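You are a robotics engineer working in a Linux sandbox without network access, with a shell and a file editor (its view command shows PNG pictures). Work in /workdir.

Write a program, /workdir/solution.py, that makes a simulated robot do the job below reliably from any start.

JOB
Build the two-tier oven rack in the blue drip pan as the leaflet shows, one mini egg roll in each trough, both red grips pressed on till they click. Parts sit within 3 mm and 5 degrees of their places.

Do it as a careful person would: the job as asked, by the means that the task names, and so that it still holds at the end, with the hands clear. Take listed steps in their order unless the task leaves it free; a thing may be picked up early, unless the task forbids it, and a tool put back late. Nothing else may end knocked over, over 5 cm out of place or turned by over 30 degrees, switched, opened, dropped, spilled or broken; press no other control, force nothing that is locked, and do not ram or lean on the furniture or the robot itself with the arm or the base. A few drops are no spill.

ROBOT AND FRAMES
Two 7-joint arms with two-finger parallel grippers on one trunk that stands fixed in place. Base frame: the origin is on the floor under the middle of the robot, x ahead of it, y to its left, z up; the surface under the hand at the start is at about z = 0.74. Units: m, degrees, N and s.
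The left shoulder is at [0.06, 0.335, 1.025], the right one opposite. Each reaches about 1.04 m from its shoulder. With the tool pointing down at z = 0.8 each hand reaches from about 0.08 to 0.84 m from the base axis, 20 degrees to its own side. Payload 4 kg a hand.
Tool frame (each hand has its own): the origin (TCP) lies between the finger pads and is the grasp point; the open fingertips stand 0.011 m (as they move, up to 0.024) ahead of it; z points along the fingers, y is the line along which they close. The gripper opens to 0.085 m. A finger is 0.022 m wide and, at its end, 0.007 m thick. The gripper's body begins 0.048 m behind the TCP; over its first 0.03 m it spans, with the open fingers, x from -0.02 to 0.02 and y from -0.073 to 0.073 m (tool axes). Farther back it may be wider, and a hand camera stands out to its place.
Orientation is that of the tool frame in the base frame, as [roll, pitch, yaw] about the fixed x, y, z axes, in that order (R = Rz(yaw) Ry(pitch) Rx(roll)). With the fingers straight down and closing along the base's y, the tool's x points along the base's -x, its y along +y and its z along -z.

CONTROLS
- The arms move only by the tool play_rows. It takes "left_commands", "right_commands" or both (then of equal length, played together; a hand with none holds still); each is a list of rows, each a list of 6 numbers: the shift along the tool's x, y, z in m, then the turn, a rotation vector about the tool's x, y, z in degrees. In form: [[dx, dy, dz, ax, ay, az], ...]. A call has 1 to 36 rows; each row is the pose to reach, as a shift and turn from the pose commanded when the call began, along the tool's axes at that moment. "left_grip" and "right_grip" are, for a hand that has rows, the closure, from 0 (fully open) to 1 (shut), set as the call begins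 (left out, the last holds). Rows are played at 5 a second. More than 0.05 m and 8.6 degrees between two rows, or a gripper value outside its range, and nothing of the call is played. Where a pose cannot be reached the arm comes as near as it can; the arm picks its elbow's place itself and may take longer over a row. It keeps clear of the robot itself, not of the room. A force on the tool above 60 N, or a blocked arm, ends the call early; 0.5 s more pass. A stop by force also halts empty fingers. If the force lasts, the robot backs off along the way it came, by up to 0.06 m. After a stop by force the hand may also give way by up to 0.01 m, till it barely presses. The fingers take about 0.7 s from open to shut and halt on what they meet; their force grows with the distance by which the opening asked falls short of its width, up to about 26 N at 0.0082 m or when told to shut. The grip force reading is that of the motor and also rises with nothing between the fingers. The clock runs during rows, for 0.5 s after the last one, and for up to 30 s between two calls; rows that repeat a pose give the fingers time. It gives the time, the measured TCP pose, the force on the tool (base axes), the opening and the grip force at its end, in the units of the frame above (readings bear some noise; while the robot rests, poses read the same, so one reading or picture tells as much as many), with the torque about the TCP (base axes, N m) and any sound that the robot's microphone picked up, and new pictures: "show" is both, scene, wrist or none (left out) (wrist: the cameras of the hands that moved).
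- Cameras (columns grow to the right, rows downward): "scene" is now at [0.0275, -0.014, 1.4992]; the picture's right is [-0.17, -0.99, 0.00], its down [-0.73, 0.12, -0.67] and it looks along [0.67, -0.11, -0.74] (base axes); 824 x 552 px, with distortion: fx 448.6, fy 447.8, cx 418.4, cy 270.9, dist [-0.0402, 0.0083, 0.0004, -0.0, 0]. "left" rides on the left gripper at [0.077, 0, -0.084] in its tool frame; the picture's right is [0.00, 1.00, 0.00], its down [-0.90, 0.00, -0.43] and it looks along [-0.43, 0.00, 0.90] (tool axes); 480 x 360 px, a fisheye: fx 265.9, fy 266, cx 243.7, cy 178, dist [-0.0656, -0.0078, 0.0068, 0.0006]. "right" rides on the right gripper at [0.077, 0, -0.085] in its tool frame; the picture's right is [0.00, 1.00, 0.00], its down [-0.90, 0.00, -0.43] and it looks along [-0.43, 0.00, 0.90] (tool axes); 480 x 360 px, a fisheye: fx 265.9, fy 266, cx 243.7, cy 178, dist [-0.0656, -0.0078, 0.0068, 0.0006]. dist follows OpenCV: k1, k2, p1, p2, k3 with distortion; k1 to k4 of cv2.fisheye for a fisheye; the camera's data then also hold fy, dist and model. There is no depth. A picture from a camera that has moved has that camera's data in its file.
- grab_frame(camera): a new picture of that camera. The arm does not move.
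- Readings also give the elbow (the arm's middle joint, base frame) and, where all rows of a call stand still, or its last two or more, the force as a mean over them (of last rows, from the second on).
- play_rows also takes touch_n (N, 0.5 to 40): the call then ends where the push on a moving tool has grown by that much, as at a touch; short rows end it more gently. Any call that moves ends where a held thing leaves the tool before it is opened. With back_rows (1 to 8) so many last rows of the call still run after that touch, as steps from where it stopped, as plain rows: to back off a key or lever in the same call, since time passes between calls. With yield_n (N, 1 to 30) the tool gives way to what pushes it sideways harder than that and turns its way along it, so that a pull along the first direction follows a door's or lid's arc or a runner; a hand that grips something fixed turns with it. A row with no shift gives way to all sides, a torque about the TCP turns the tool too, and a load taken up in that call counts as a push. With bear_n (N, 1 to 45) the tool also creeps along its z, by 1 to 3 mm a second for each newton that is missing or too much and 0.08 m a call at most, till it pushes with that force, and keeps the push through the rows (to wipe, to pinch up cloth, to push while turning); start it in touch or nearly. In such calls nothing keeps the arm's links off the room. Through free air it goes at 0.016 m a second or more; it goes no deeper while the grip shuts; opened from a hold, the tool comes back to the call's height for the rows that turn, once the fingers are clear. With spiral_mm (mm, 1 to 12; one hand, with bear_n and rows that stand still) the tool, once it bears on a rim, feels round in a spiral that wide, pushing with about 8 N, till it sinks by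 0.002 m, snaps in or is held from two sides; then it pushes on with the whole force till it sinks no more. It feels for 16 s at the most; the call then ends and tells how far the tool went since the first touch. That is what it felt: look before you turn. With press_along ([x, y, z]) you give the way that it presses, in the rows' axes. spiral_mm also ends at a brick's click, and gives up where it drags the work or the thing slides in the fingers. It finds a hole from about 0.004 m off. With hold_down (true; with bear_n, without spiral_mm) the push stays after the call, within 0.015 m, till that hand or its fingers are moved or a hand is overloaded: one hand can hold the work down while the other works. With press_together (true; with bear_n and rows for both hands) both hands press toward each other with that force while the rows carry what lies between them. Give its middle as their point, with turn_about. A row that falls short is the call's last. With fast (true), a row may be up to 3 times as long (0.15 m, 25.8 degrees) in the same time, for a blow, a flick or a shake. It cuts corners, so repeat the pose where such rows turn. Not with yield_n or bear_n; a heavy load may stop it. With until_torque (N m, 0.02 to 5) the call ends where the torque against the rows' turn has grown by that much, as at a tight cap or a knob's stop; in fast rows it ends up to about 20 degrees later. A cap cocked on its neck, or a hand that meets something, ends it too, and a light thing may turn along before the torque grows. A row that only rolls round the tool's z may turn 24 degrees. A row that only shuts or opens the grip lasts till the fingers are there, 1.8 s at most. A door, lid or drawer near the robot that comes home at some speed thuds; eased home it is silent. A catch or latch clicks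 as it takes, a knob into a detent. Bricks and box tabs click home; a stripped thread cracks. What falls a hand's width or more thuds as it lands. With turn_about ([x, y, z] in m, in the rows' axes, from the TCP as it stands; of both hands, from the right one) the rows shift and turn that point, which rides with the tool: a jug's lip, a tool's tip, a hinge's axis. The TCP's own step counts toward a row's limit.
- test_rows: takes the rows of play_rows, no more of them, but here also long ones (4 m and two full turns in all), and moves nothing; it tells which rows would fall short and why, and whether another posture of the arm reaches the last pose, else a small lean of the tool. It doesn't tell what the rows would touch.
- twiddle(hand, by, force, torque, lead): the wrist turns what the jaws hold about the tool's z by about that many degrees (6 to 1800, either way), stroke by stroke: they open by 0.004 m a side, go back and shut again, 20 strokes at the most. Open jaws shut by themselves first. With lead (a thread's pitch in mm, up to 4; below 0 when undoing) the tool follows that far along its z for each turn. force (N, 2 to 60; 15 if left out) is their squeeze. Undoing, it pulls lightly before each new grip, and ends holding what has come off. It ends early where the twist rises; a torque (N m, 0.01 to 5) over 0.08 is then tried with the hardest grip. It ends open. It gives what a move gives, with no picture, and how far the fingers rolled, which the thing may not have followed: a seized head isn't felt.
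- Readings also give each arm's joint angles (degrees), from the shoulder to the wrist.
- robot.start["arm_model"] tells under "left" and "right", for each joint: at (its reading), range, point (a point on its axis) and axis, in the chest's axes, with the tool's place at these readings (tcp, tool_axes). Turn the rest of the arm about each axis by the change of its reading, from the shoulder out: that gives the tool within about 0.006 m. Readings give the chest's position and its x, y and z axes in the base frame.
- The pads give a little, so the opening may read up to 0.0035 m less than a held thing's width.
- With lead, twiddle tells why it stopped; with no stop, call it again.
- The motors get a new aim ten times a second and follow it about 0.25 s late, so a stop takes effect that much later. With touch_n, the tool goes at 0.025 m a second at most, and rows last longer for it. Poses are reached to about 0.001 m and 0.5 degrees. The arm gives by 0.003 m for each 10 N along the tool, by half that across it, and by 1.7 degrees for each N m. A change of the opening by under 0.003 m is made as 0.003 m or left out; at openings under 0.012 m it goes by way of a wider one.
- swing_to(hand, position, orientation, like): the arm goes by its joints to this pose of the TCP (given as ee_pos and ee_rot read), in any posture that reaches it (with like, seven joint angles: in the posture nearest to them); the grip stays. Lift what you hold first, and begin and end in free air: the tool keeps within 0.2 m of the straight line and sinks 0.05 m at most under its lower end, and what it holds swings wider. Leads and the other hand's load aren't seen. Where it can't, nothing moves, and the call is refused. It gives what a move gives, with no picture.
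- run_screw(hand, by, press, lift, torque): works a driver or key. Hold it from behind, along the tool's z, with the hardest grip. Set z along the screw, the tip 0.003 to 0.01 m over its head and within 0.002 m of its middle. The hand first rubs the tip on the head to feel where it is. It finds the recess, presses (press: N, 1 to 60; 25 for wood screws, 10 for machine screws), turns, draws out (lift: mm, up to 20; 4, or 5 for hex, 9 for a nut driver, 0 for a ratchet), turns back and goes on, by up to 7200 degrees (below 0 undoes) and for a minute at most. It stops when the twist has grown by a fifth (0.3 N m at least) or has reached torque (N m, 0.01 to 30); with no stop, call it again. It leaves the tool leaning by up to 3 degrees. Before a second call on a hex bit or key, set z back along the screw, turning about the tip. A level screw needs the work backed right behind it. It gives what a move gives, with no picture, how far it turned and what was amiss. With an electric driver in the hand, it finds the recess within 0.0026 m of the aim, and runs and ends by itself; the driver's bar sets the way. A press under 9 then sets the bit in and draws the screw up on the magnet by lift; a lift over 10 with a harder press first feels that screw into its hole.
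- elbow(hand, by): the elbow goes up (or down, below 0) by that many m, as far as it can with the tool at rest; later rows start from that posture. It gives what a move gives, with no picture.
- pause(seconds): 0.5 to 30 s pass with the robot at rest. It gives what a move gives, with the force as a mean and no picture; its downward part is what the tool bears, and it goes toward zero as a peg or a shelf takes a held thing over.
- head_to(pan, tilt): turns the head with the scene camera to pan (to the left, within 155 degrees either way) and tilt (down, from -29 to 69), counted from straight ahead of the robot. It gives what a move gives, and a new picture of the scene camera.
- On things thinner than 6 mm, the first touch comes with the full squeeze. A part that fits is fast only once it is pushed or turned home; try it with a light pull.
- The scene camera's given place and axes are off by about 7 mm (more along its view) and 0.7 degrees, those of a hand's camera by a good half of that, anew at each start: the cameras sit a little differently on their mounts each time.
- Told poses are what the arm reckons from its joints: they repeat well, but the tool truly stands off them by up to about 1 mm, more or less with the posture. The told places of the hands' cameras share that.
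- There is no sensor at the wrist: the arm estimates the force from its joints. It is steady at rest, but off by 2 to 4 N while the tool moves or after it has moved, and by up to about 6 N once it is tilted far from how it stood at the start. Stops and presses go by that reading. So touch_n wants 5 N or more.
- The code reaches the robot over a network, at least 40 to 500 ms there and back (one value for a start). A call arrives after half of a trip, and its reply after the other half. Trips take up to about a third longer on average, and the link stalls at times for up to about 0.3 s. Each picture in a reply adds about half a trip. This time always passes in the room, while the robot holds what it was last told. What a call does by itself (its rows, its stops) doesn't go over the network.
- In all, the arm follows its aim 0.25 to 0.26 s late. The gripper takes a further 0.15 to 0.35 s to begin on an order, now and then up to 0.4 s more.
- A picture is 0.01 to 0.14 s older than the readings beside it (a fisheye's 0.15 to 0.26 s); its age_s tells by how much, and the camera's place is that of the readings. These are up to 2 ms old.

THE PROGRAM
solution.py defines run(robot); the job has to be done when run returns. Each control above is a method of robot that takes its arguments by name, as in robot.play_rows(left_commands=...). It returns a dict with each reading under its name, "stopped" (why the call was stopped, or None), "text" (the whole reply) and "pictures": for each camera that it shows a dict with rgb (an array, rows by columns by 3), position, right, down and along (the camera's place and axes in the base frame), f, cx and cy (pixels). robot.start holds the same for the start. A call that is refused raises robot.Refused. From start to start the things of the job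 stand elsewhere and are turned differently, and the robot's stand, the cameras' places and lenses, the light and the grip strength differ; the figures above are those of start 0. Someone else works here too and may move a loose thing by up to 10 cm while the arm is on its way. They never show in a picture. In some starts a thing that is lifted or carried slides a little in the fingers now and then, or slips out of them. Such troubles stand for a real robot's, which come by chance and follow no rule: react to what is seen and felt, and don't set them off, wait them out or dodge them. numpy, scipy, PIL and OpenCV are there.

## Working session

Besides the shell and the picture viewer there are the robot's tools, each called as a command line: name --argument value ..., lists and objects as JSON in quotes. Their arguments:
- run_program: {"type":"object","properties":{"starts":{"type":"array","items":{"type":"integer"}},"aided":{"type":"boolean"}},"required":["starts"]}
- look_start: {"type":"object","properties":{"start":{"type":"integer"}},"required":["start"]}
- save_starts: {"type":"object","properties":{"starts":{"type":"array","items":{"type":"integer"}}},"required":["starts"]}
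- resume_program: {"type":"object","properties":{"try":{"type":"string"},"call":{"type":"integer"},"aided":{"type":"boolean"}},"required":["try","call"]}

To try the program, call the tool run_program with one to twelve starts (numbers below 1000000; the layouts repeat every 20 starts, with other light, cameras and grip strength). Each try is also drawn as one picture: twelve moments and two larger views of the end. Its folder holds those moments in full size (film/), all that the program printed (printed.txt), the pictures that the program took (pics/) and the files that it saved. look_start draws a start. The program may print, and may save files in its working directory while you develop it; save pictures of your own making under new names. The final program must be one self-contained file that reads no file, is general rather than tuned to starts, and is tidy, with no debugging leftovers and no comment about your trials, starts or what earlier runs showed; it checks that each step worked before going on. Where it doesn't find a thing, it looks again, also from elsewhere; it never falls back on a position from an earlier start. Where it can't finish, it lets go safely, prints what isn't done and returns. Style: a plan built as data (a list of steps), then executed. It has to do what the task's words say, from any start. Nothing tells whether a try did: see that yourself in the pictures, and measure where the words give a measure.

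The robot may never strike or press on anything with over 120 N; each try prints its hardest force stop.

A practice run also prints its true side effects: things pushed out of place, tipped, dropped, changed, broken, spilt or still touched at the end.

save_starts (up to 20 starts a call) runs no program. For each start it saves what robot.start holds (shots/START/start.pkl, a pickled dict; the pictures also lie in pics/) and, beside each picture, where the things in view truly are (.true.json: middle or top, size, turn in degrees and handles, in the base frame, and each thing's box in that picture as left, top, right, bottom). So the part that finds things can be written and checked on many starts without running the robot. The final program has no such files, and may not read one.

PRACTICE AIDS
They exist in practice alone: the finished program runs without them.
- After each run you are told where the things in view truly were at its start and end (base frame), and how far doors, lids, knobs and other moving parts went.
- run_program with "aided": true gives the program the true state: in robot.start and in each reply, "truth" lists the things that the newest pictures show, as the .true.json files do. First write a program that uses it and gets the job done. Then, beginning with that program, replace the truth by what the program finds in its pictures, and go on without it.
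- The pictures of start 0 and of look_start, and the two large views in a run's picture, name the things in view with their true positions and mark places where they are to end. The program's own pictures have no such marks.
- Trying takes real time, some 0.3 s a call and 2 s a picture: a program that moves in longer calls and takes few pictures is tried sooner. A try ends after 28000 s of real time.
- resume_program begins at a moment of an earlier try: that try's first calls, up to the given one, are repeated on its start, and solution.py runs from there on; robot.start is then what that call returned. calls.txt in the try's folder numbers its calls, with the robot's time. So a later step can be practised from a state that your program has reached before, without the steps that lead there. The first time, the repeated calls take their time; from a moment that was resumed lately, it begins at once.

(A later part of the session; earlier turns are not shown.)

```bash
cd /workdir && wc -l src/*.py && cat mk.sh && cat src/a_geometry.py src/b_shapes.py
```

```text
   76 src/a_geometry.py
  171 src/b_shapes.py
  206 src/c_vision.py
  164 src/d_arm.py
  486 src/e_job.py
 1103 total
#!/bin/sh
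# mk.sh dev|final
cd /workdir; cat src/a_*.py src/b_*.py src/c_*.py src/d_*.py src/e_*.py > main.py
if [ "$1" = final ]; then cp main.py solution.py; else cat main.py dev.py > solution.py; fi
python -c "import solution"
"""Builds the two-tier egg roll rack in its drip pan with the right arm and that hand's camera.

Parts are found by matching their outlines to the camera's pictures. Every step of PLAN looks at its
part, chooses a grasp that suits both ends of the move, seats the part by touch and looks at the result.
"""
from dataclasses import dataclass
from functools import cache
from itertools import product, takewhile
from operator import itemgetter

import cv2
import numpy as np
from numpy.linalg import inv, norm
from scipy.spatial.transform import Rotation

MM = 1e-3
TABLE = 0.74
X, Y, Z = np.eye(3)


class Trouble(Exception):
    """Something did not go as planned; the step starts over from a fresh look."""


# ---------------------------------------------------------------- poses (4 x 4 matrices)

def moved(offset):
    pose = np.eye(4)
    pose[:3, 3] = offset
    return pose


def turned(axes, degrees):
    pose = np.eye(4)
    pose[:3, :3] = Rotation.from_euler(axes, degrees, degrees=True).as_matrix()
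    return pose


def nudged(twist):
    """The pose of a shift in m followed by a rotation vector in degrees."""
    pose = moved(twist[:3])
    pose[:3, :3] = Rotation.from_rotvec(twist[3:6], degrees=True).as_matrix()
    return pose


def twist_of(pose):
    return np.r_[pose[:3, 3], Rotation.from_matrix(pose[:3, :3]).as_rotvec(degrees=True)]


def carried(pose, points):
    return points @ pose[:3, :3].T + pose[:3, 3]


def raised(pose, height):
    return moved(height * Z) @ pose


def backed(tool, distance):
    return tool @ moved(-distance * Z)


def apart(a, b):
    """Distance in m and angle in degrees between two poses."""
    twist = twist_of(inv(a) @ b)
    return norm(twist[:3]), norm(twist[3:])


def near_angle(angle, middle):
    return (angle - middle + 180) % 360 - 180 + middle


def beyond(value, low, high, scale):
    """A cost that is zero between low and high and reaches one at scale outside them."""
    return (np.maximum(0, np.maximum(low - value, value - high)) / scale) ** 2


# ---------------------------------------------------------------- shapes (convex pieces, given in mm)

def box(xs, ys, zs):
    return np.array(list(product(xs, ys, zs))) * MM


def rings(x, y, *levels):
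    """Upright circles about (x, y), one for each (z, radius)."""
    angles = np.radians(np.arange(0, 360, 18))
    return np.array([(x + r * np.cos(a), y + r * np.sin(a), z) for z, r in levels for a in angles]) * MM


def rounded(half_x, half_y, radius, z):
    angles = np.radians([0, 22, 45, 68, 90])
    return np.array([(sx * (half_x - radius + radius * np.cos(a)), sy * (half_y - radius + radius * np.sin(a)), z)
                     for sx, sy, a in product((1, -1), (1, -1), angles)]) * MM


def wire(corners, radius):
    """One piece for each straight stretch of a bent wire."""
    corners = np.array(corners, float)
    pieces = []
    for start, end in zip(corners, corners[1:]):
        section = Rotation.align_vectors([end - start], [Z])[0].apply(rings(0, 0, (0, radius))[::2])
        pieces.append(np.vstack([section + start * MM, section + end * MM]))
    return pieces


SOCKETS = [(100, 58), (-100, 58), (-100, -58), (100, -58)]


def rack_bars(levels, inner=0):
    sides = [box((-100, 100), (y - 1.6, y + 1.6), levels) for y in (-58, 58)]
    return sides + [box((x - 1.6, x + 1.6), (np.sign(y) * inner, y), levels) for x, y in SOCKETS]


def rack_wires(radius, low, high):
    xs = [-100, *range(-88, 89, 22), 100]
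    return [piece for y in (-25, 25)
            for piece in wire([(x, y, low if x % 44 == 22 else high) for x in xs], radius)]


def rack_body():
    sockets = [rings(x, y, (0, 8.7), (25.5, 8.7)) for x, y in SOCKETS]
    return sockets + rack_bars((15, 23.3)) + rack_wires(1.6, 6.5, 22)


def rack_handles():
    loop = [(-15.6, 23), (-15.6, 40.6), (-12.6, 43.6), (12.6, 43.6), (15.6, 40.6), (15.6, 23)]
    return [piece for x in (-100, 100) for piece in wire([(x, y, z) for y, z in loop], 1.6)]


def rack_tabs(levels):
    return [box((x - 1.6, x + 1.6), (-12, 12), levels) for x in (-100, 100)]


def fingertip(gap):
    """How far the fingertips stand ahead of the TCP at this opening."""
    return 0.011 + 0.935 * (np.sqrt(0.05715 ** 2 - (gap / 2 - 0.0049) ** 2) - 0.04304)


def finger_pieces(gap):
    half, tip = gap / 2 / MM, fingertip(gap) / MM
    links = [[(11, 0, 7.5, tip), (11, 0, 7.5, tip - 38)],
             [(7, 6, 10, tip - 9), (7, 6, 14, tip - 42)],
             [(16, 1, 14, tip - 41), (20, 7 - half, 24 - half, -92)],
             [(14, 12, 31, tip - 45), (14, 12, 33, tip - 56), (14, 30 - half, 70 - half, -78)]]
    return [np.vstack([box((-x, x), (side * (half + inner), side * (half + outer)), (z,))
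                       for x, inner, outer, z in link]) for side in (1, -1) for link in links]


PALM = box((-28, 28), (-40, 40), (-64, -90))
WRIST = np.vstack([rings(0, 0, *[(z, 46) for z in (-90, -130, -180, -240, -310)])[::2],
                   box((55, 100), (-22, 22), (-72, -115))])

# Each shade is high on its part and low on whatever the part may lie on.
WOOD = np.array([190.0, 148.0, 99.0])


def blueness(r, g, b):
    return b - r


def blackness(r, g, b):
    return np.minimum(np.minimum(r, g), b) - 1.5 * np.maximum(np.maximum(r, g), b)


def greyness(r, g, b):
    return 2 * (b - 0.52 * r)


def redness(r, g, b):
    return r + b - 2 * g


def creaminess(r, g, b):
    return 3 * np.minimum(g - 0.78 * r, np.maximum(r, g) - b)


@dataclass(frozen=True)
class Hold:
    """One way to take a part: the jaws close along axis, their tips depth past point."""
    axis: tuple
    width: float
    opening: float
    depth: float
    point: tuple = (0, 0, 0)
    shut_to: float = 0.0


def round_about(axis, first, angles):
    return [tuple(turned(axis, angle)[:3, :3] @ first) for angle in angles]


@dataclass(frozen=True, eq=False)
class Shape:
    name: str
    count: int
    shade: callable
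    solid: list              # pieces that fill the part
    rests: list              # poses in which it may lie, above the table
    holds: list = ()
    faces: list = None       # pieces that show its shade, where the rest only mirrors the room
    contrast: float = 0.0    # how much a step in brightness, up or down, counts as its edge
    rounding: float = 0.001
    standoff: float = 0.055  # how far the hand stays back to look at it


RACK_HOLDS = [Hold(tuple(Y), 0.054, 0.066, 0.014, (0, 0, 0.022))]
FLAT, ON_END = turned('y', 90), turned('x', 90)

PAN = Shape('drip pan', 1, blueness, [np.vstack([rounded(115.7, 74, 12.5, 17), rounded(114.5, 72.8, 12, 1)])],
            [np.eye(4)])
LOWER = Shape('lower rack', 1, blackness, rack_body() + rack_handles(), [np.eye(4)], RACK_HOLDS, standoff=0.11)
UPPER = Shape('upper rack', 1, greyness, rack_body() + rack_tabs((23, 43)), [np.eye(4)], RACK_HOLDS, standoff=0.1,
              faces=[rings(x, y, (25.3, 8.9)) for x, y in SOCKETS] + rack_bars((22.8,), inner=12)
              + rack_wires(1.1, 7.3, 22.7) + rack_tabs((42.8,)))
ROLL = Shape('egg roll', 8, creaminess,
             [rings(0, 0, *[(side * z, r) for side in (1, -1)
                            for z, r in ((35.5, 13.4), (41.1, 11.7), (43.5, 7.7))])[:, ::-1]],
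             [moved(0.017 * Z)],
             [Hold(axis, 0.026, 0.036, 0.007, shut_to=0.022) for axis in round_about('x', Y, range(-21, 22, 7))],
             contrast=1.5, rounding=0.012)
LEG = Shape('leg', 4, greyness, [rings(0, 0, (-23, 7.5), (23, 7.5)), rings(0, 0, (-37, 3.5), (37, 3.5))],
            [moved(0.043 * Z)],
            [Hold(axis, 0.015, 0.03, 0.01, (0, 0, 0.005)) for axis in round_about('z', Y, range(0, 180, 10))],
            faces=[rings(0, 0, (23, 7.5)), rings(0, 0, (36.5, 3))], rounding=0.003)
GRIP = Shape('red grip', 2, redness,
             [np.vstack([rounded(4 + 4 * np.cos(a), 18 + 4 * np.cos(a), 4 * np.cos(a), side * (10 + 4 * np.sin(a)))
                         for side in (1, -1) for a in np.radians([0, 30, 60, 90])])],
             [moved(0.008 * Z) @ FLAT, moved(0.014 * Z), moved(0.022 * Z) @ ON_END],
             [Hold(tuple(X), 0.016, 0.03, 0.006), Hold(tuple(Y), 0.044, 0.056, 0.005),
              Hold(tuple(Z), 0.028, 0.04, 0.005)],
             rounding=0.004)


@dataclass(eq=False)
class Part:
    shape: Shape
    pose: np.ndarray
    built: bool = False

    @property
    def place(self):
        return self.pose[:3, 3]

    @property
    def bottom(self):
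        return carried(self.pose, np.vstack(self.shape.solid))[:, 2].min()
```

```bash
cd /workdir && cat src/c_vision.py
```

```text
# ---------------------------------------------------------------- seeing

@dataclass
class Lens:
    """What is learnt about the hand camera: its pose on the tool and its colour balance."""
    mount: np.ndarray
    gains: np.ndarray = 1.0
    slack: tuple = (0.005, 0.005, 0.005, 0.5, 0.5, 0.5)


class View:
    """One fisheye picture with the pose of the hand that took it."""

    def __init__(self, picture, tool, gap, lens):
        self.picture, self.tool, self.gap, self.lens = picture, tool, gap, lens
        rows, columns = np.indices(picture['rgb'].shape[:2])
        self.blind = np.hypot(columns - picture['cx'], rows - picture['cy']) > 250
        self.blind[:4] = self.blind[-4:] = self.blind[:, :4] = self.blind[:, -4:] = True
        self.blind |= self.cover(finger_pieces(gap) + [PALM], tool, 3)

    @property
    def camera(self):
        return self.tool @ self.lens.mount

    def shade(self, shape):
        """The picture in the shape's shade and in plain brightness, both relative to the light round about."""
        rgb = (self.picture['rgb'] * self.lens.gains).astype(np.float32)
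        light = cv2.GaussianBlur(rgb.max(axis=2), (0, 0), 10) + 30
        return np.dstack([shape.shade(*rgb.transpose(2, 0, 1)) / light, shape.contrast * rgb[..., 1] / light])

    def pixels(self, points):
        """Where points given in the camera's frame show in the picture."""
        lens = self.picture
        off_axis = np.hypot(points[..., 0], points[..., 1]) + 1e-12
        angle = np.minimum(np.arctan2(off_axis, points[..., 2]), 1.5)
        scale = angle * np.polyval([*lens['dist'][::-1], 1], angle ** 2) / off_axis
        return points[..., :2] * scale[..., None] * (lens['f'], lens['fy']) + (lens['cx'], lens['cy'])

    def rims(self, pieces, pose):
        """The outline of each piece as a closed chain of points in the camera's frame, some 3 px apart."""
        to_camera = inv(self.camera) @ pose
        for piece in pieces:
            points = carried(to_camera, piece)
            middle = points.mean(axis=0) / norm(points.mean(axis=0))
            depth = points @ middle
            if middle[2] < 0.1 or depth.min() < 0.005:
                continue
            across = np.array([middle[2], 0, -middle[0]]) / np.hypot(middle[0], middle[2])
            flat = points @ np.c_[across, np.cross(middle, across)] / depth[:, None] * self.picture['f']
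            hull = cv2.convexHull(flat.astype(np.float32), returnPoints=False).ravel()
            hull = np.r_[hull, hull[0]]
            length = np.r_[0, np.cumsum(norm(np.diff(flat[hull], axis=0), axis=1))]
            stops = np.linspace(0, length[-1], max(12, int(length[-1] / 3)), endpoint=False)
            yield np.stack([np.interp(stops, length, column) for column in points[hull].T], axis=1)

    def fill(self, rims):
        mask = np.zeros(self.picture['rgb'].shape[:2], np.uint8)
        for rim in rims:
            cv2.fillPoly(mask, [np.round(self.pixels(rim) * 8).astype(np.int32)], 1, shift=3)
        return mask

    def cover(self, pieces, pose, margin):
        return cv2.dilate(self.fill(self.rims(pieces, pose)), np.ones((margin, margin), np.uint8)) > 0

    def outline(self, pieces, pose, hidden):
        """Points on the visible silhouette (in the part's frame), their pixels and outward normals."""
        rims = list(self.rims(pieces, pose))
        if not rims:
            return np.zeros((0, 3)), np.zeros((0, 2)), np.zeros((0, 2))
        chains = [self.pixels(rim) for rim in rims]
        along = np.vstack([np.roll(chain, -1, 0) - np.roll(chain, 1, 0) for chain in chains])
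        normals = along[:, ::-1] * (1, -1) / (norm(along, axis=1, keepdims=True) + 1e-9)
        pixels, inside = np.vstack(chains), self.fill(rims)
        seen = (sample(hidden, pixels) == 0) & (sample(inside, pixels + 2 * normals) == 0)
        seen &= sample(inside, pixels + 3.5 * normals) == 0
        return carried(inv(pose) @ self.camera, np.vstack(rims)[seen]), pixels[seen], normals[seen]


def sample(image, pixels):
    """The image's values at these pixels: nearest for masks, interpolated otherwise."""
    if image.dtype != np.float32:
        columns, rows = np.moveaxis(np.round(pixels).astype(int).clip(0, np.array(image.shape[::-1]) - 1), -1, 0)
        return image[rows, columns]
    if not pixels.size:
        return np.zeros(pixels.shape[:-1] + image.shape[2:], np.float32)
    return cv2.remap(image, pixels.astype(np.float32), None, cv2.INTER_CUBIC, borderMode=cv2.BORDER_REPLICATE)


def edges_near(shade, pixels, normals, span):
    """How far out along each normal the shade falls most steeply; NaN where it does not fall."""
    steps = np.arange(-span - 1, span + 1.1, 0.5)
    lines = pixels[:, None] + steps[:, None] * normals[:, None]
    sideways = normals[:, None, ::-1] * (1, -1)
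    profile = sum(sample(shade, lines + k * sideways) for k in (-1, 0, 1)) / 3
    change, steps = profile[:, :-3] - profile[:, 3:], (steps[:-3] + steps[3:]) / 2
    fall = change[..., 0] + abs(change[..., 1])
    before, here, after = fall[:, :-2], fall[:, 1:-1], fall[:, 2:]
    peaks = (here >= before) & (here > after) & (here > 0.07)
    best = np.arange(len(pixels)), np.argmax(peaks * here * np.exp(-0.5 * (steps[1:-1] / span) ** 2), axis=1)
    fine = 0.25 * (before - after)[best] / np.minimum((before - 2 * here + after)[best], -1e-9)
    return np.where(peaks[best], steps[1:-1][best[1]] + fine, np.nan)


@dataclass
class Match:
    pose: np.ndarray
    share: float             # the share of the visible outline that lies on an edge
    witnesses: int           # the number of views that show a fair stretch of it
    lens_offset: np.ndarray


def match(views, shape, pose, slack, covers=(), pivot=None, spans=(8, 5, 3, 2, 2)):
    """Moves the shape from pose till its outline lies on the edges of the views.

    slack is how far it may be off along and about the pivot's axes (m, degrees); covers are parts
    that may hide it. The camera moves on its mount too, within the slack of the lens.
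    """
    pivot = moved(pose[:3, 3]) if pivot is None else pivot
    scales = np.r_[slack, views[0].lens.slack, 0.3]
    free = np.flatnonzero(scales)
    shades = [view.shade(shape) for view in views]
    hidden = [view.blind | view.cover([carried(part.pose, piece) for part in covers for piece in part.shape.solid],
                                      np.eye(4), 5) for view in views]
    cameras = [view.camera for view in views]

    def unpack(state):
        values = np.zeros(len(scales))
        values[free] = state * scales[free]
        return pivot @ nudged(values[:6]) @ inv(pivot) @ pose, nudged(values[6:12]), values[12]

    def misses(state):
        guess, offset, swell = unpack(state)
        return np.concatenate([
            ((view.pixels(carried(inv(camera @ offset) @ guess, points)) - edges) * normals).sum(axis=1) + swell
            for view, camera, (points, edges, normals) in zip(views, cameras, pairs)])

    state = np.zeros(len(free))
    for span in spans:
        guess, offset, _ = unpack(state)
        pairs, visible = [], 0
        for view, camera, shade, mask in zip(views, cameras, shades, hidden):
            points, pixels, normals = view.outline(shape.faces or shape.solid,
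                                                   camera @ inv(camera @ offset) @ guess, mask)
            out = edges_near(shade, pixels, normals, span)
            hit = ~np.isnan(out)
            pairs.append((points[hit], (pixels + out[:, None] * normals)[hit], normals[hit]))
            visible += len(points)
        for _ in range(3):
            miss = misses(state)
            slopes = np.stack([(misses(state + step) - miss) / 1e-3 for step in 1e-3 * np.eye(len(free))], axis=1)
            weights = 1 / (1 + (miss / max(0.6, span / 4)) ** 2)
            state -= np.linalg.solve(slopes.T @ (slopes * weights[:, None]) + np.eye(len(free)),
                                     slopes.T @ (weights * miss) + state)
    guess, offset, _ = unpack(state)
    hits = np.split(abs(misses(state)) < 1.2, np.cumsum([len(points) for points, _, _ in pairs]))
    counts = np.array([part.sum() for part in hits])
    return Match(guess, counts.sum() / max(visible, 1), (counts >= 8).sum(), offset)


CELL = 0.002
AREA = np.stack(np.meshgrid(np.arange(0.12, 1.0, CELL), np.arange(-0.8, 0.45, CELL), indexing='ij'), axis=-1)


def plan_view(views, shape, height):
    """The shape's shade on a level plane over AREA, as the views that see each spot agree on it."""
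    points = np.dstack([AREA, np.full(AREA.shape[:2], height)])
    total, seen = np.zeros((2, *AREA.shape[:2]), np.float32)
    for view in views:
        pixels = view.pixels(carried(inv(view.camera), points))
        weight = ~sample(view.blind, pixels) / norm(points - view.camera[:3, 3], axis=2) ** 4
        total += weight * sample(view.shade(shape)[..., 0].clip(-0.8, 0.6), pixels)
        seen += weight
    unseen = seen == 0
    plan = total / (seen + unseen)
    plan[unseen] = np.median(plan[~unseen])
    return plan


def stencil(pieces, pose):
    """A filter that gives the mean inside the pieces' plan less the mean just around it."""
    half = int(norm(carried(pose, np.vstack(pieces))[:, :2], axis=1).max() / CELL) + 6
    mask = np.zeros((2 * half + 1,) * 2, np.uint8)
    for piece in pieces:
        corners = (carried(pose, piece)[:, 1::-1] / CELL + half) * 8
        cv2.fillConvexPoly(mask, cv2.convexHull(np.round(corners).astype(np.int32)), 1, shift=3)
    around = cv2.dilate(mask, np.ones((9, 9), np.uint8)) - cv2.dilate(mask, np.ones((3, 3), np.uint8))
    return (mask / mask.sum() - around / around.sum()).astype(np.float32)


def likely_poses(views, shape, rest, count):
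    """The spots and turns at which the shape, lying as rest says, best fits the views."""
    pieces = shape.faces or shape.solid
    points = carried(rest, np.vstack(pieces))
    plan = plan_view(views, shape, np.median(points[:, 2]))
    radius = norm(points[:, :2], axis=1).max()
    yaws = np.linspace(0, 180, int(radius / 0.002), endpoint=False)
    girth = cv2.distanceTransform(np.uint8(stencil(pieces, rest) > 0), cv2.DIST_L2, 3).max()
    plan = cv2.morphologyEx(cv2.GaussianBlur(plan, (0, 0), 0.7), cv2.MORPH_TOPHAT, np.ones((2 * int(girth) + 7,) * 2))
    fits = np.stack([cv2.filter2D(plan, -1, stencil(pieces, turned('z', yaw) @ rest)) for yaw in yaws])
    best = fits.max(axis=0)
    for _ in range(count):
        spot = np.unravel_index(best.argmax(), best.shape)
        yield moved([*AREA[spot], 0]) @ turned('z', yaws[fits[(slice(None), *spot)].argmax()]) @ rest
        best[norm(AREA - AREA[spot], axis=2) < min(radius, 0.03)] = -1
```

```bash
cd /workdir && cat src/d_arm.py src/e_job.py
```

```text
# ---------------------------------------------------------------- reach and clearance
# A stance is [x, y, z, heading, lean, tilt]: the camera looks toward heading, and lean raises it.

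SHOULDER = np.array([0.06, -0.335, 1.025])
UPPER_ARM, FOREARM, HAND = 0.421, 0.314, 0.309
EASY_HEADING = -155          # the middle of the last joint's travel
DOWN = turned('y', 180)
CAMERA = np.array([0.077, 0, -0.085])
SIGHT = np.array([-0.31, 0, 0.95])   # a ray of the camera that passes well clear of the fingers


def stance_of(tool, heading=EASY_HEADING):
    angles = Rotation.from_matrix((tool @ DOWN)[:3, :3]).as_euler('ZYX', degrees=True)
    return np.r_[tool[:3, 3], near_angle(angles[0], heading), angles[1:]]


def tool_at(stance):
    return moved(stance[:3]) @ turned('ZYX', stance[3:]) @ DOWN


def stances_between(corners, stride):
    stances = []
    for start, end in zip(corners, corners[1:]):
        count = int(max(norm((end - start)[:3]) / stride, abs(end - start)[3:].sum() / 7.5)) + 1
        stances += [*np.linspace(start, end, count + 1)[1:], end]
    return stances


def strain(tool):
    """A cost that grows as this pose takes the arm's joints toward their ends; huge beyond them."""
    arm = tool[:3, 3] - HAND * tool[:3, 2] - SHOULDER
    span = norm(arm)
    if not 0.272 < span < 0.722:
        return 100 + beyond(span, 0.272, 0.722, 0.01)
    arm /= span
    along = (span ** 2 + FOREARM ** 2 - UPPER_ARM ** 2) / (2 * span * FOREARM)
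    forearm = along * arm - np.sqrt((1 - along ** 2) / (1 - arm[2] ** 2)) * (Z - arm[2] * arm)
    bend = np.degrees(np.arccos(np.clip(forearm @ tool[:3, 2], -1, 1)))
    heading = near_angle(np.degrees(np.arctan2(-tool[0, 1], tool[1, 1])), EASY_HEADING)
    return (beyond(span, 0.33, 0.68, 0.03) + beyond(bend, 25, 100, 10) + 100 * (bend > 115)
            + beyond(heading - EASY_HEADING, -120, 130, 35) + 100 * (abs(heading - EASY_HEADING) > 172))


@cache
def hand_points(gap):
    fingers = [np.linspace(piece[:4], piece[-4:], 5).reshape(-1, 3) for piece in finger_pieces(gap)]
    return np.vstack([*fingers, PALM, WRIST])


@cache
def blocks(shape):
    """Middles and half sizes of the boxes round a shape's pieces, and points spread over them."""
    low, high = (np.array([end(piece, axis=0) for piece in shape.solid]) for end in (np.min, np.max))
    points = np.array(list(product(*np.linspace(low.min(axis=0), high.max(axis=0), 5).T)))
    return (low + high) / 2, (high - low) / 2, points


def crowding(points, parts, margin):
    """A cost for each part that these points come nearer to than margin."""
    cost = 0
    for part in parts:
        middles, halves, spread = blocks(part.shape)
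        local = carried(inv(part.pose), points)
        local = local[((local > spread[0] - margin) & (local < spread[-1] + margin)).all(axis=1)]
        if len(local):
            out = abs(local[:, None] - middles) - halves + part.shape.rounding
            gap = (norm(np.maximum(out, 0), axis=2) + np.minimum(out.max(axis=2), 0)).min() - part.shape.rounding
            cost += min(beyond(gap, margin, np.inf, margin / 2), 30)
    return cost


# ---------------------------------------------------------------- the arm

class Arm:
    def __init__(self, robot):
        self.robot, self.reading = robot, robot.start
        picture = robot.start['pictures']['right']
        axes = Rotation.from_matrix(np.c_[picture['right'], picture['down'], picture['along']])
        self.lens = Lens(inv(self.tool) @ nudged(np.r_[picture['position'], axes.as_rotvec(degrees=True)]))
        self.heard = ''

    def pose_of(self, side):
        return moved(self.reading[side + '_ee_pos']) @ turned('xyz', self.reading[side + '_ee_rot'])

    @property
    def tool(self):
        return self.pose_of('right')

    @property
    def stance(self):
        return stance_of(self.tool, EASY_HEADING + self.reading['right_joint angles'][6])

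    @property
    def gap(self):
        return self.reading['right_finger_gap']

    @property
    def squeeze(self):
        return self.reading['right_gripper_force']

    def play(self, rows, side='right', **options):
        """Plays the rows and tells whether a touch ended them."""
        try:
            self.reading = self.robot.play_rows(**{side + '_commands': np.array(rows, float).tolist()}, **options)
        except self.robot.Refused as refusal:
            raise Trouble(f'a move was refused: {refusal}')
        self.heard += ''.join(line for line in self.reading['text'].splitlines() if line.startswith('heard'))
        stopped = self.reading['stopped']
        if stopped and 'spiral_mm' not in options and 'as much as was asked' not in stopped:
            raise Trouble(stopped)
        return bool(stopped)

    def follow(self, corners, stride=0.04, **options):
        """Goes through these stances in straight stretches; tells whether a touch stopped it."""
        tools = [tool_at(stance) for stance in stances_between([self.stance, *corners], stride)]
        while tools:
            rows = [twist_of(inv(self.tool) @ tool) for tool in tools[:36]]
            rows = list(takewhile(lambda row: norm(row[3:]) < 165, rows))
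            if self.play(rows, **options):
                return True
            tools = tools[len(rows):]
        return False

    def glide(self, *tools, **options):
        heading = self.stance[3]
        return self.follow([stance_of(tool, heading) for tool in tools], **options)

    def settle(self, tool, within=0.003):
        """Goes straight to this pose, and makes up for what it falls short."""
        for _ in range(3):
            distance, angle = apart(self.tool, tool)
            if distance < within and angle < 500 * within:
                return
            self.glide(tool)
        if apart(self.tool, tool)[0] > 0.004:
            raise Trouble('the arm did not get there')

    def touch(self, *tools, force, stride=0.002):
        return self.glide(*tools, stride=stride, touch_n=force)

    def bear(self, force, rows, **options):
        """Pushes straight down with this force."""
        self.play(np.zeros((rows, 6)), bear_n=force, press_along=(-self.tool[2, :3]).tolist(), **options)

    def open_to(self, gap):
        self.play(np.zeros((1, 6)), right_grip=closure(gap))

    def look(self):
        self.play(np.zeros((1, 6)), show='wrist')
        return View(self.reading['pictures']['right'], self.tool, self.gap, self.lens)

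    def park_left(self, place):
        """Takes the left hand level out of the right one's way."""
        tool = self.pose_of('left')
        shift = tool[:3, :3].T @ np.r_[place - tool[:2, 3], 0]
        self.play(np.linspace(np.zeros(6), np.r_[shift, 0, 0, 0], int(norm(shift) / 0.04) + 2)[1:], side='left')
        if norm(self.pose_of('left')[:2, 3] - place) > 0.08:
            raise Trouble('the left hand is in the way')


def closure(gap):
    return float(np.clip(1 - gap / 0.0852, 0, 1))


# ---------------------------------------------------------------- what the robot knows of the table

def obstacle(xs, ys, zs, rounding=0.001):
    return Shape('obstacle', 0, None, [box(xs, ys, zs)], [], rounding=rounding)


LEAFLET = obstacle((0, 200), (-330, 330), (0, 310))
TRUNK = obstacle((-200, 130), (-200, 200), (0, 1700), 0.05)
SUPPORTS = {ROLL: obstacle((-72, 72), (-38, 38), (-17, -5)), LEG: obstacle((-25, 25), (-25, 25), (-43, -23), 0.008)}

SURVEYS = [[(-0.1, 0.3, -90), (-0.1, 0.1, -90), (-0.12, -0.1, -90), (-0.03, -0.3, -90), (-0.15, -0.15, -180),
            (-0.1, 0.2, -180)],
           [(-0.05, 0.38, -210), (-0.2, 0.05, -150), (0, 0, -180), (-0.2, -0.35, -150), (0.1, -0.33, -150)]
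           ]                             # from the pan's middle, and heading
CALIBRATION = [(-60, 15, 0.3), (-60, -10, 0.19), (-150, 30, 0.2), (-150, -20, 0.24), (-240, -10, 0.19),
               (-240, 15, 0.3)]          # heading, lean and distance


def lying(shift, turn):
    """The slack of a part whose height and level are set by what it rests on."""
    return np.array([shift, shift, 0, 0, 0, turn])


def convincing(found):
    return found.share > 0.6 and found.witnesses > 0


class Bench:
    """The parts as last seen, and the moves and looks that keep clear of them."""

    def __init__(self, robot):
        self.arm = Arm(robot)
        self.parts, self.fixtures = [], [Part(TRUNK, np.eye(4))]
        self.held = self.in_hand = None
        self.middle = np.array([0.58, -0.18, TABLE])

    def one(self, shape):
        return next(part for part in self.parts if part.shape is shape)

    def loose(self, shape):
        return [part for part in self.parts if part.shape is shape and not part.built]

    def others(self, *skipped):
        return [part for part in self.parts + self.fixtures if part not in (self.held, *skipped)]

    def bulk(self, gap):
        """Points that stand for the hand and its load, in the tool's frame."""
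        load = [carried(self.in_hand, blocks(self.held.shape)[2])] if self.held else []
        return np.vstack([hand_points(round(gap, 3)), *load])

    def travel(self, tool, gap=None):
        """Goes up, across and down to this pose, as low as is clear, and round the front if need be."""
        start, end = self.arm.stance, stance_of(tool)
        points, others = self.bulk(max(self.arm.gap, gap or 0)), self.others()
        best, lowest = (np.inf, None), max(start[2], end[2])
        for height, detour in product(lowest + np.arange(0, 0.2, 0.015), (0, 1)):
            cost = 15 * (height - lowest) + 0.4 * detour
            if cost > best[0]:
                continue
            across = [np.r_[stance[:2], height, stance[3:]] for stance in (start, end)]
            if detour:
                across[1:1] = [np.r_[self.middle[0] - 0.03, stance[1:]] for stance in across]
            tools = [tool_at(stance) for stance in stances_between([across[0], *across], 0.025)]
            cost += sum(crowding(carried(t, points), others, 0.016) + (strain(t) > 100) for t in tools)
            best = min(best, (cost, across), key=itemgetter(0))
        self.arm.follow([*best[1], end], **({'right_grip': closure(gap)} if gap else {}))
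        self.arm.settle(tool)

    def look(self):
        view = self.arm.look()
        if self.held:
            self.held.pose = view.tool @ self.in_hand
        return view

    def look_at(self, point, distance, heading, lean=15):
        """Looks at a point from about this side, as far as reach and room allow."""
        def tool_for(angles):
            turn = tool_at([0, 0, 0, *angles, 0])
            return moved(point - carried(turn, CAMERA + distance * SIGHT)) @ turn

        def cost(angles):
            tool = tool_for(angles)
            return (((angles[0] - heading) / 40) ** 2 + ((angles[1] - lean) / 25) ** 2 + strain(tool)
                    + crowding(carried(tool, self.bulk(self.arm.gap)), self.others(), 0.02))

        self.travel(tool_for(min(product(range(-300, 1, 15), range(-30, 41, 10)), key=cost)))
        return self.look()

    def covers(self, part, pose):
        return [other for other in self.parts if other is not part
                and other.place[2] > pose[2, 3] - 0.002 and norm(other.place - pose[:3, 3]) < 0.25]

    def seen(self, part, view, slack):
        """Corrects the part's pose from the view, if it shows there."""
        found = match([view], part.shape, part.pose, slack, self.covers(part, part.pose))
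        if convincing(found):
            part.pose = found.pose
        return convincing(found)

    def relocate(self, part, view, slack):
        """Corrects the part's pose from the view; where it doesn't show, looks for it anew."""
        if self.seen(part, view, slack):
            return
        if not self.seen(part, self.look_at(part.place, 0.24, self.arm.stance[3]), slack):
            self.survey([part.shape])
            raise Trouble(f'the {part.shape.name} was not where it had been')
        self.travel(view.tool)

    def search(self, shape, views):
        """Puts the loose parts of this shape that the views show in place of those known so far."""
        self.parts = [part for part in self.parts if part.shape is not shape or part.built]
        finds = []
        for rest in shape.rests:
            for pose in likely_poses(views, shape, raised(rest, TABLE), 3 * shape.count + 2):
                found = match(views, shape, pose, lying(0.01, 10))
                if found.share > 0.7 and found.witnesses > 1:
                    finds.append(found)
        for found in sorted(finds, key=lambda found: -found.share):
            part = Part(shape, facing(found.pose, X if shape is ROLL else -Y))
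            if self.missing(shape) and not any(overlap(part, other) for other in self.parts):
                self.parts.append(part)

    def missing(self, shape):
        return shape.count - sum(part.shape is shape for part in self.parts)

    def survey(self, shapes):
        """Looks the whole table over for these shapes, and once more from elsewhere if some are missing."""
        views = []
        for spots in SURVEYS:
            views += [self.look_at(self.middle + (x, y, 0), 0.36, heading) for x, y, heading in spots]
            self.arm.lens.gains = wood_gains(views)
            for shape in shapes:
                self.search(shape, views)
            if not any(map(self.missing, shapes)):
                return
        unseen = [shape.name for shape in shapes if not self.loose(shape)]
        if unseen:
            raise Trouble('found no ' + ' and no '.join(unseen))

    def calibrate(self):
        """Learns the camera's true place on the hand from views round the lower rack."""
        rack = self.one(LOWER)
        views = [self.look_at(rack.place + 0.02 * Z, distance, heading, lean)
                 for heading, lean, distance in CALIBRATION]
        found = match(views, LOWER, rack.pose, np.array([0.01, 0.01, 0, 0, 0, 5]), spans=(14, 10, 8, 6, 4, 3, 2, 2))
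        if found.share < 0.8:
            raise Trouble('the views of the lower rack do not agree')
        self.arm.lens.mount = self.arm.lens.mount @ found.lens_offset
        self.arm.lens.slack = np.zeros(6)
        rack.pose = found.pose


def overlap(part, other):
    middle = carried(part.pose, np.vstack(part.shape.solid)).mean(axis=0, keepdims=True)
    return norm(part.place - other.place) < 0.02 or crowding(middle, [other], 0.012) > 0.1


def facing(pose, direction):
    """Of a part's two like ends, the pose with its x axis toward direction."""
    return pose if pose[:3, 0] @ direction >= 0 else turned_about(pose, 180)


def turned_about(pose, yaw):
    return moved(pose[:3, 3]) @ turned('z', yaw) @ moved(-pose[:3, 3]) @ pose


def wood_gains(views):
    """Colour gains that bring the table top to the colour WOOD."""
    r, g, b = np.vstack([view.picture['rgb'][~view.blind] for view in views]).T.astype(float)
    wood = (r > g) & (g > 1.15 * b) & (r > 1.6 * b) & (r > 60)
    return WOOD / np.median([r[wood], g[wood], b[wood]], axis=1)


# ---------------------------------------------------------------- handling

@dataclass
class Move:
    """A grasp (the tool in the part's frame) and where it takes the part."""
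    cost: float
    hold: Hold
    grasp: np.ndarray
    goal: np.ndarray


def grasps(pose, holds):
    """Every way to come at a part lying so from above: its hold and the tool's pose in the part's frame."""
    for hold, sign in product(holds, (1, -1)):
        y = sign * pose[:3, :3] @ hold.axis
        if abs(y[2]) < 0.37:
            z = (y[2] * y - Z) / np.sqrt(1 - y[2] ** 2)
            frame = moved(hold.point)
            frame[:3, :3] = pose[:3, :3].T @ np.c_[np.cross(y, z), y, z]
            for lean in range(-50, 51, 5):
                yield hold, backed(frame @ turned('y', lean), fingertip(hold.width) - hold.depth)


def awkwardness(tool, shape, hold, others):
    """What it costs to have the hand at this pose, and just short of it."""
    if tool[2, 2] > -0.6:
        return np.inf
    cost = (np.degrees(np.arccos(-tool[2, 2].clip(-1, 1))) / 35) ** 2 + (tool[2, 1] / 0.25) ** 2
    cost += max(strain(tool), strain(backed(tool, shape.standoff)), strain(raised(tool, 0.09)))
    return cost if cost > 100 else cost + crowding(carried(tool, hand_points(hold.opening)), others, 0.01)


def above_floor(grasp, hold, shape, pose):
    """The grasp, drawn back till the fingertips clear what the part stands on at this pose."""
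    reach = hold.opening / 2 + 0.007
    tips = np.array(list(product((-0.011, 0.011), (-reach, reach), (fingertip(hold.width),))))
    tool = pose @ grasp
    short = Part(shape, pose).bottom + 0.002 - carried(tool, tips)[:, 2].min()
    return backed(grasp, max(0, short) / max(-tool[2, 2], 0.5))


@dataclass
class Step:
    words: str
    shape: Shape
    base: Shape
    offset: tuple            # where the part belongs in the base's frame, in mm


@dataclass
class Fit:
    """How a shape goes home."""
    yaws: tuple              # the turns on its base that are all right
    entry: float             # how far above its place it first meets the base
    hover: float             # how far above its place it waits for a last look
    within: tuple            # how near its place it has to be seen afterward, in m and degrees


FITS = {LOWER: Fit((0, 180), 0.015, 0.07, (0.0015, 1.2)),
        ROLL: Fit((90,), 0.012, 0.06, (0.0025, 4)),
        LEG: Fit(tuple(range(0, 360, 10)), 0.014, 0.045, (0.003, 5)),
        UPPER: Fit((0, 180), 0.014, 0.04, (0.003, 2)),
        GRIP: Fit((0, 180), 0.016, 0.04, (0.003, 5))}
DITHER = [(0, 0), (0, 0), (1.5, 0), (-1.5, 0), (0, 1.5), (0, -1.5), (2, 2), (-2, -2), (2, -2), (-2, 2)]
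IN_HAND_SLACK = np.array([0.003, 0.0003, 0.003, 0.3, 4, 0.3])


class Builder(Bench):
    def best_move(self, part, pose, goals, holds, skipped=()):
        """The least awkward grasp that takes the part from pose to one of the goals."""
        shape, others = part.shape, self.others(part, *skipped)
        beside = [other for other in others if other.shape is not SUPPORTS.get(shape)]
        starts = []
        for hold, grasp in grasps(pose, holds):
            if (goals[0] @ grasp)[2, 2] < -0.6 or (goals[-1] @ grasp)[2, 2] < -0.6:
                grasp = above_floor(grasp, hold, shape, pose)
                starts.append((awkwardness(pose @ grasp, shape, hold, beside), hold, grasp))
        best = Move(np.inf, None, None, None)
        for cost, hold, grasp in sorted(starts, key=itemgetter(0)):
            if cost >= min(best.cost, 100):
                break
            for goal in goals:
                total = cost + awkwardness(goal @ grasp, shape, hold, others)
                if total < best.cost:
                    best = Move(total, hold, above_floor(grasp, hold, shape, goal), goal)
        return best

    def take(self, part, move):
        """Has a last look at the part, grasps it and lifts it clear."""
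        shape, hold = part.shape, move.hold
        if move.cost > 100:
            raise Trouble(f'the {shape.name} is out of reach')
        self.travel(backed(part.pose @ move.grasp, shape.standoff), hold.opening)
        self.relocate(part, self.look(), lying(0.006, 0 if shape is LEG else 5))
        tool = part.pose @ move.grasp
        self.arm.settle(backed(tool, 0.04), 0.0007)
        if self.arm.touch(tool, force=9, stride=0.005) and apart(self.arm.tool, tool)[0] > 0.003:
            self.arm.glide(backed(tool, shape.standoff))
            raise Trouble(f'the fingers met something on their way to the {shape.name}')
        self.arm.open_to(hold.shut_to)
        if not self.holding(hold):
            self.let_go(hold.opening, shape.standoff)
            raise Trouble(f'the fingers did not close on the {shape.name}')
        off = (inv(self.arm.tool) @ tool)[:3, 3] * (1, 0, 1)
        self.held, self.hold, self.origin = part, hold, part.pose
        self.in_hand = moved(off) @ inv(move.grasp)
        self.arm.glide(raised(self.arm.tool, 0.035), stride=0.012)

    def holding(self, hold):
        if hold.shut_to:
            return self.arm.squeeze > 1
        return abs(self.arm.gap - hold.width + 0.001) < 0.004

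    def let_go(self, gap, distance):
        if self.held:
            self.held.pose = self.arm.tool @ self.in_hand
        self.held = None
        self.arm.open_to(gap)
        self.arm.settle(backed(self.arm.tool, distance), 0.005)

    def check_load(self, view):
        """Makes sure that the part is still held, and corrects its pose in the hand."""
        part = self.held
        if not self.holding(self.hold):
            raise Trouble(f'the {part.shape.name} has slipped out of the hand')
        if part.shape not in (LEG, ROLL):
            found = match([view], part.shape, part.pose, IN_HAND_SLACK,
                          pivot=view.tool @ moved((fingertip(self.hold.width) - 0.008) * Z))
            if convincing(found):
                part.pose, self.in_hand = found.pose, inv(view.tool) @ found.pose

    def tool_for(self, goal):
        return goal @ inv(self.in_hand)

    def short_of(self, goal):
        return (self.arm.tool @ self.in_hand)[2, 3] - goal[2, 3]

    def lower(self, goal, entry, force):
        """Lowers the part on to its place till it touches; tells how far above the place it stopped."""
        tool = self.tool_for(goal)
        self.arm.settle(raised(tool, entry + 0.007), 0.0005)
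        for _ in range(2):
            self.arm.touch(raised(tool, -0.003), force=force)
            if self.short_of(goal) < 0.003:
                break
        return self.short_of(goal)

    def lay(self, goal, entry):
        tool = self.tool_for(goal)
        self.arm.settle(raised(tool, entry + 0.015), 0.0007)
        self.arm.touch(raised(tool, 0.0005), force=6, stride=0.004)
        return self.short_of(goal) < 0.004

    def rest(self, goal, entry):
        return self.lower(goal, entry, 7) < 0.003

    def plug(self, goal, entry):
        if self.lower(goal, entry, 8) > 0.007:
            self.arm.bear(8, 3, spiral_mm=6)
        return self.short_of(goal) < 0.007

    def click(self, goal, entry):
        self.arm.heard = ''
        if self.lower(goal, entry, 7) > 0.007:
            return False
        for force in (17, 23, 30):
            self.arm.bear(force, 10)
            if 'snap' in self.arm.heard or 'click' in self.arm.heard:
                return True
        return False

    def seat(self, base, local):
        """Brings the held part to its place on the base, aiming anew after each miss."""
        shape = self.held.shape
        fit = FITS[shape]
        go_home = {ROLL: self.lay, LEG: self.plug, GRIP: self.click}.get(shape, self.rest)
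        self.travel(raised(self.tool_for(base.pose @ local), fit.hover))
        for aside in DITHER:
            view = self.look()
            self.check_load(view)
            self.relocate(base, view, lying(0.002, 1))
            goal = base.pose @ moved(np.r_[aside, 0] * MM) @ local
            if go_home(goal, fit.entry):
                return
            self.arm.glide(raised(self.arm.tool, fit.hover - self.short_of(goal)), stride=0.01)
        raise Trouble(f'the {shape.name} does not go into its place')

    def set_down(self, goal):
        self.travel(raised(self.tool_for(goal), 0.03))
        self.check_load(self.look())
        self.lower(goal, 0.003, 6)
        part = self.held
        self.let_go(self.hold.opening, part.shape.standoff)
        part.pose = goal

    def stage_poses(self, rest):
        """Poses on the stretch of table that the two racks have left free."""
        return [moved([*spot, TABLE]) @ turned('z', yaw) @ rest
                for spot, yaw in product(self.stage, range(0, 360, 30))]

    def find_slot(self, grip):
        """Looks at the faces where the grip's slot may be, and turns its pose round if it is on the far one."""
        slot = np.array([(0, y, -0.014) for y in np.linspace(-0.009, 0.009, 7)])
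        beside = slot + 0.0048 * X
        for _ in range(2):
            normal = grip.pose[:3, 2]
            heading = np.degrees(np.arctan2(normal[1], normal[0])) if abs(normal[2]) < 0.5 else EASY_HEADING
            view = self.look_at(grip.place, 0.17, EASY_HEADING + near_angle(2 * (heading - EASY_HEADING), 0) / 2, -15)
            self.relocate(grip, view, lying(0.006, 5))
            toward = (view.camera[:3, 3] - grip.place) @ grip.pose[:3, 2] / norm(view.camera[:3, 3] - grip.place)
            if abs(toward) > 0.3:
                if toward > 0:
                    grip.pose = grip.pose @ turned('y', 180)
                red = view.picture['rgb'][..., 0].astype(np.float32)
                level = [np.median(sample(red, view.pixels(carried(inv(view.camera) @ grip.pose, points))[None]))
                         for points in (slot, beside, beside * (-1, 1, 1))]
                if level[0] > 0.75 * min(level[1:]):
                    grip.pose = grip.pose @ turned('y', 180)
                return
        raise Trouble('the slot of the grip cannot be seen')

    def stand_up(self, grip):
        """Turns the grip over, a quarter turn at a time, till it stands on its slot on the free table."""
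        self.find_slot(grip)
        while grip.pose[2, 2] < 0.9:
            flat = abs(grip.pose[2, 0]) > 0.9
            rests = [GRIP.rests[1]] if flat else [GRIP.rests[0], GRIP.rests[0] @ turned('z', 180)]
            goals = [pose for rest in rests for pose in self.stage_poses(rest)]
            move = self.best_move(grip, grip.pose, goals, GRIP.holds[1:])
            if move.cost > 5.5:
                as_it_lies = moved([*-grip.place[:2], -TABLE]) @ grip.pose
                ready = min(self.stage_poses(as_it_lies),
                            key=lambda pose: self.best_move(grip, pose, [move.goal] if move.hold else goals,
                                                            GRIP.holds[1:]).cost)
                if apart(ready, grip.pose)[0] > 0.02 or apart(ready, grip.pose)[1] > 20:
                    move = self.best_move(grip, grip.pose, [ready], GRIP.holds)
            self.take(grip, move)
            self.set_down(move.goal)

    def prepare(self):
        """Finds the parts and learns the camera."""
        self.arm.park_left(np.array([0.35, 0.5]))
        self.parts, self.fixtures = [], self.fixtures[:1]
        self.survey([PAN, LOWER])
        pan = self.one(PAN)
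        self.middle = pan.place.copy()
        self.fixtures.append(Part(LEAFLET, moved(self.middle + 0.11 * X) @ turned('y', 25)))
        self.calibrate()
        self.relocate(pan, self.look_at(pan.place, 0.24, -90), lying(0.01, 5))
        self.survey([UPPER, ROLL, GRIP, LEG])
        self.fixtures += [Part(SUPPORTS[part.shape], part.pose) for part in self.parts if part.shape in SUPPORTS]
        lower, upper = (self.one(shape).place[:2] for shape in (LOWER, UPPER))
        self.stage = [lower + share * (upper - lower) for share in (0.15, 0.4, 0.65)]

    def build(self, step):
        """Takes one part to its place and makes sure that it sits there."""
        shape, fit, base = step.shape, FITS[step.shape], self.one(step.base)
        if not self.loose(shape):
            self.survey([shape])
        part = max(self.loose(shape), key=lambda part: norm(part.place - SHOULDER) + (norm(part.place - base.place) < 0.11))
        if shape is GRIP:
            self.stand_up(part)
        places = [moved(np.array(step.offset) * MM) @ turned('z', yaw) for yaw in fit.yaws]
        move = self.best_move(part, part.pose, [base.pose @ place for place in places],
                              shape.holds[:1] if shape is GRIP else shape.holds, [self.one(PAN)])
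        self.take(part, move)
        local = inv(base.pose) @ move.goal
        self.seat(base, local)
        self.let_go(self.hold.width + 0.006, shape.standoff)
        part.pose = base.pose @ local
        view = self.look()
        self.relocate(base, view, lying(0.002, 1))
        shown = self.seen(part, view, lying(0.003, 0 if shape is LEG else 3))
        distance, angle = apart(part.pose, base.pose @ local)
        if distance > fit.within[0] or angle > fit.within[1]:
            raise Trouble(f'the {shape.name} sits {distance / MM:.1f} mm and {angle:.1f} degrees off its place')
        if shape in (LOWER, UPPER):
            part.pose = facing(part.pose, base.pose[:3, 0])
        part.built = True


SHAPES = [PAN, LOWER, UPPER, ROLL, LEG, GRIP]
PLAN = [
    Step('lower rack into the pan', LOWER, PAN, (0, 0, 4)),
    *[Step(f'egg roll into the lower trough at {x} mm', ROLL, LOWER, (x, 0, 25)) for x in (-66, -22, 22, 66)],
    *[Step(f'leg into the socket at {x}, {y} mm', LEG, LOWER, (x, y, 49)) for x, y in SOCKETS],
    Step('upper rack on to the legs', UPPER, LOWER, (0, 0, 72)),
    *[Step(f'red grip on to the tab at {x} mm', GRIP, UPPER, (x, 0, 42)) for x in (-100, 100)],
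    *[Step(f'egg roll into the upper trough at {x} mm', ROLL, UPPER, (x, 0, 25)) for x in (-66, 66, -22, 22)],
]


def run(robot):
    builder = Builder(robot)
    builder.prepare()
    for step in PLAN:
        for attempt in range(3):
            try:
                builder.build(step)
                print('done:', step.words)
                break
            except Trouble as trouble:
                print(f'{step.words}: {trouble}')
                if builder.held:
                    builder.arm.open_to(builder.hold.shut_to)
                    if builder.holding(builder.hold):
                        return
                    lost, builder.held = builder.held, None
                    builder.parts.remove(lost)
                    builder.survey([lost.shape])
        else:
            return
    builder.travel(tool_at((0.42, -0.4, 1.0, -150, 0, 0)))
```

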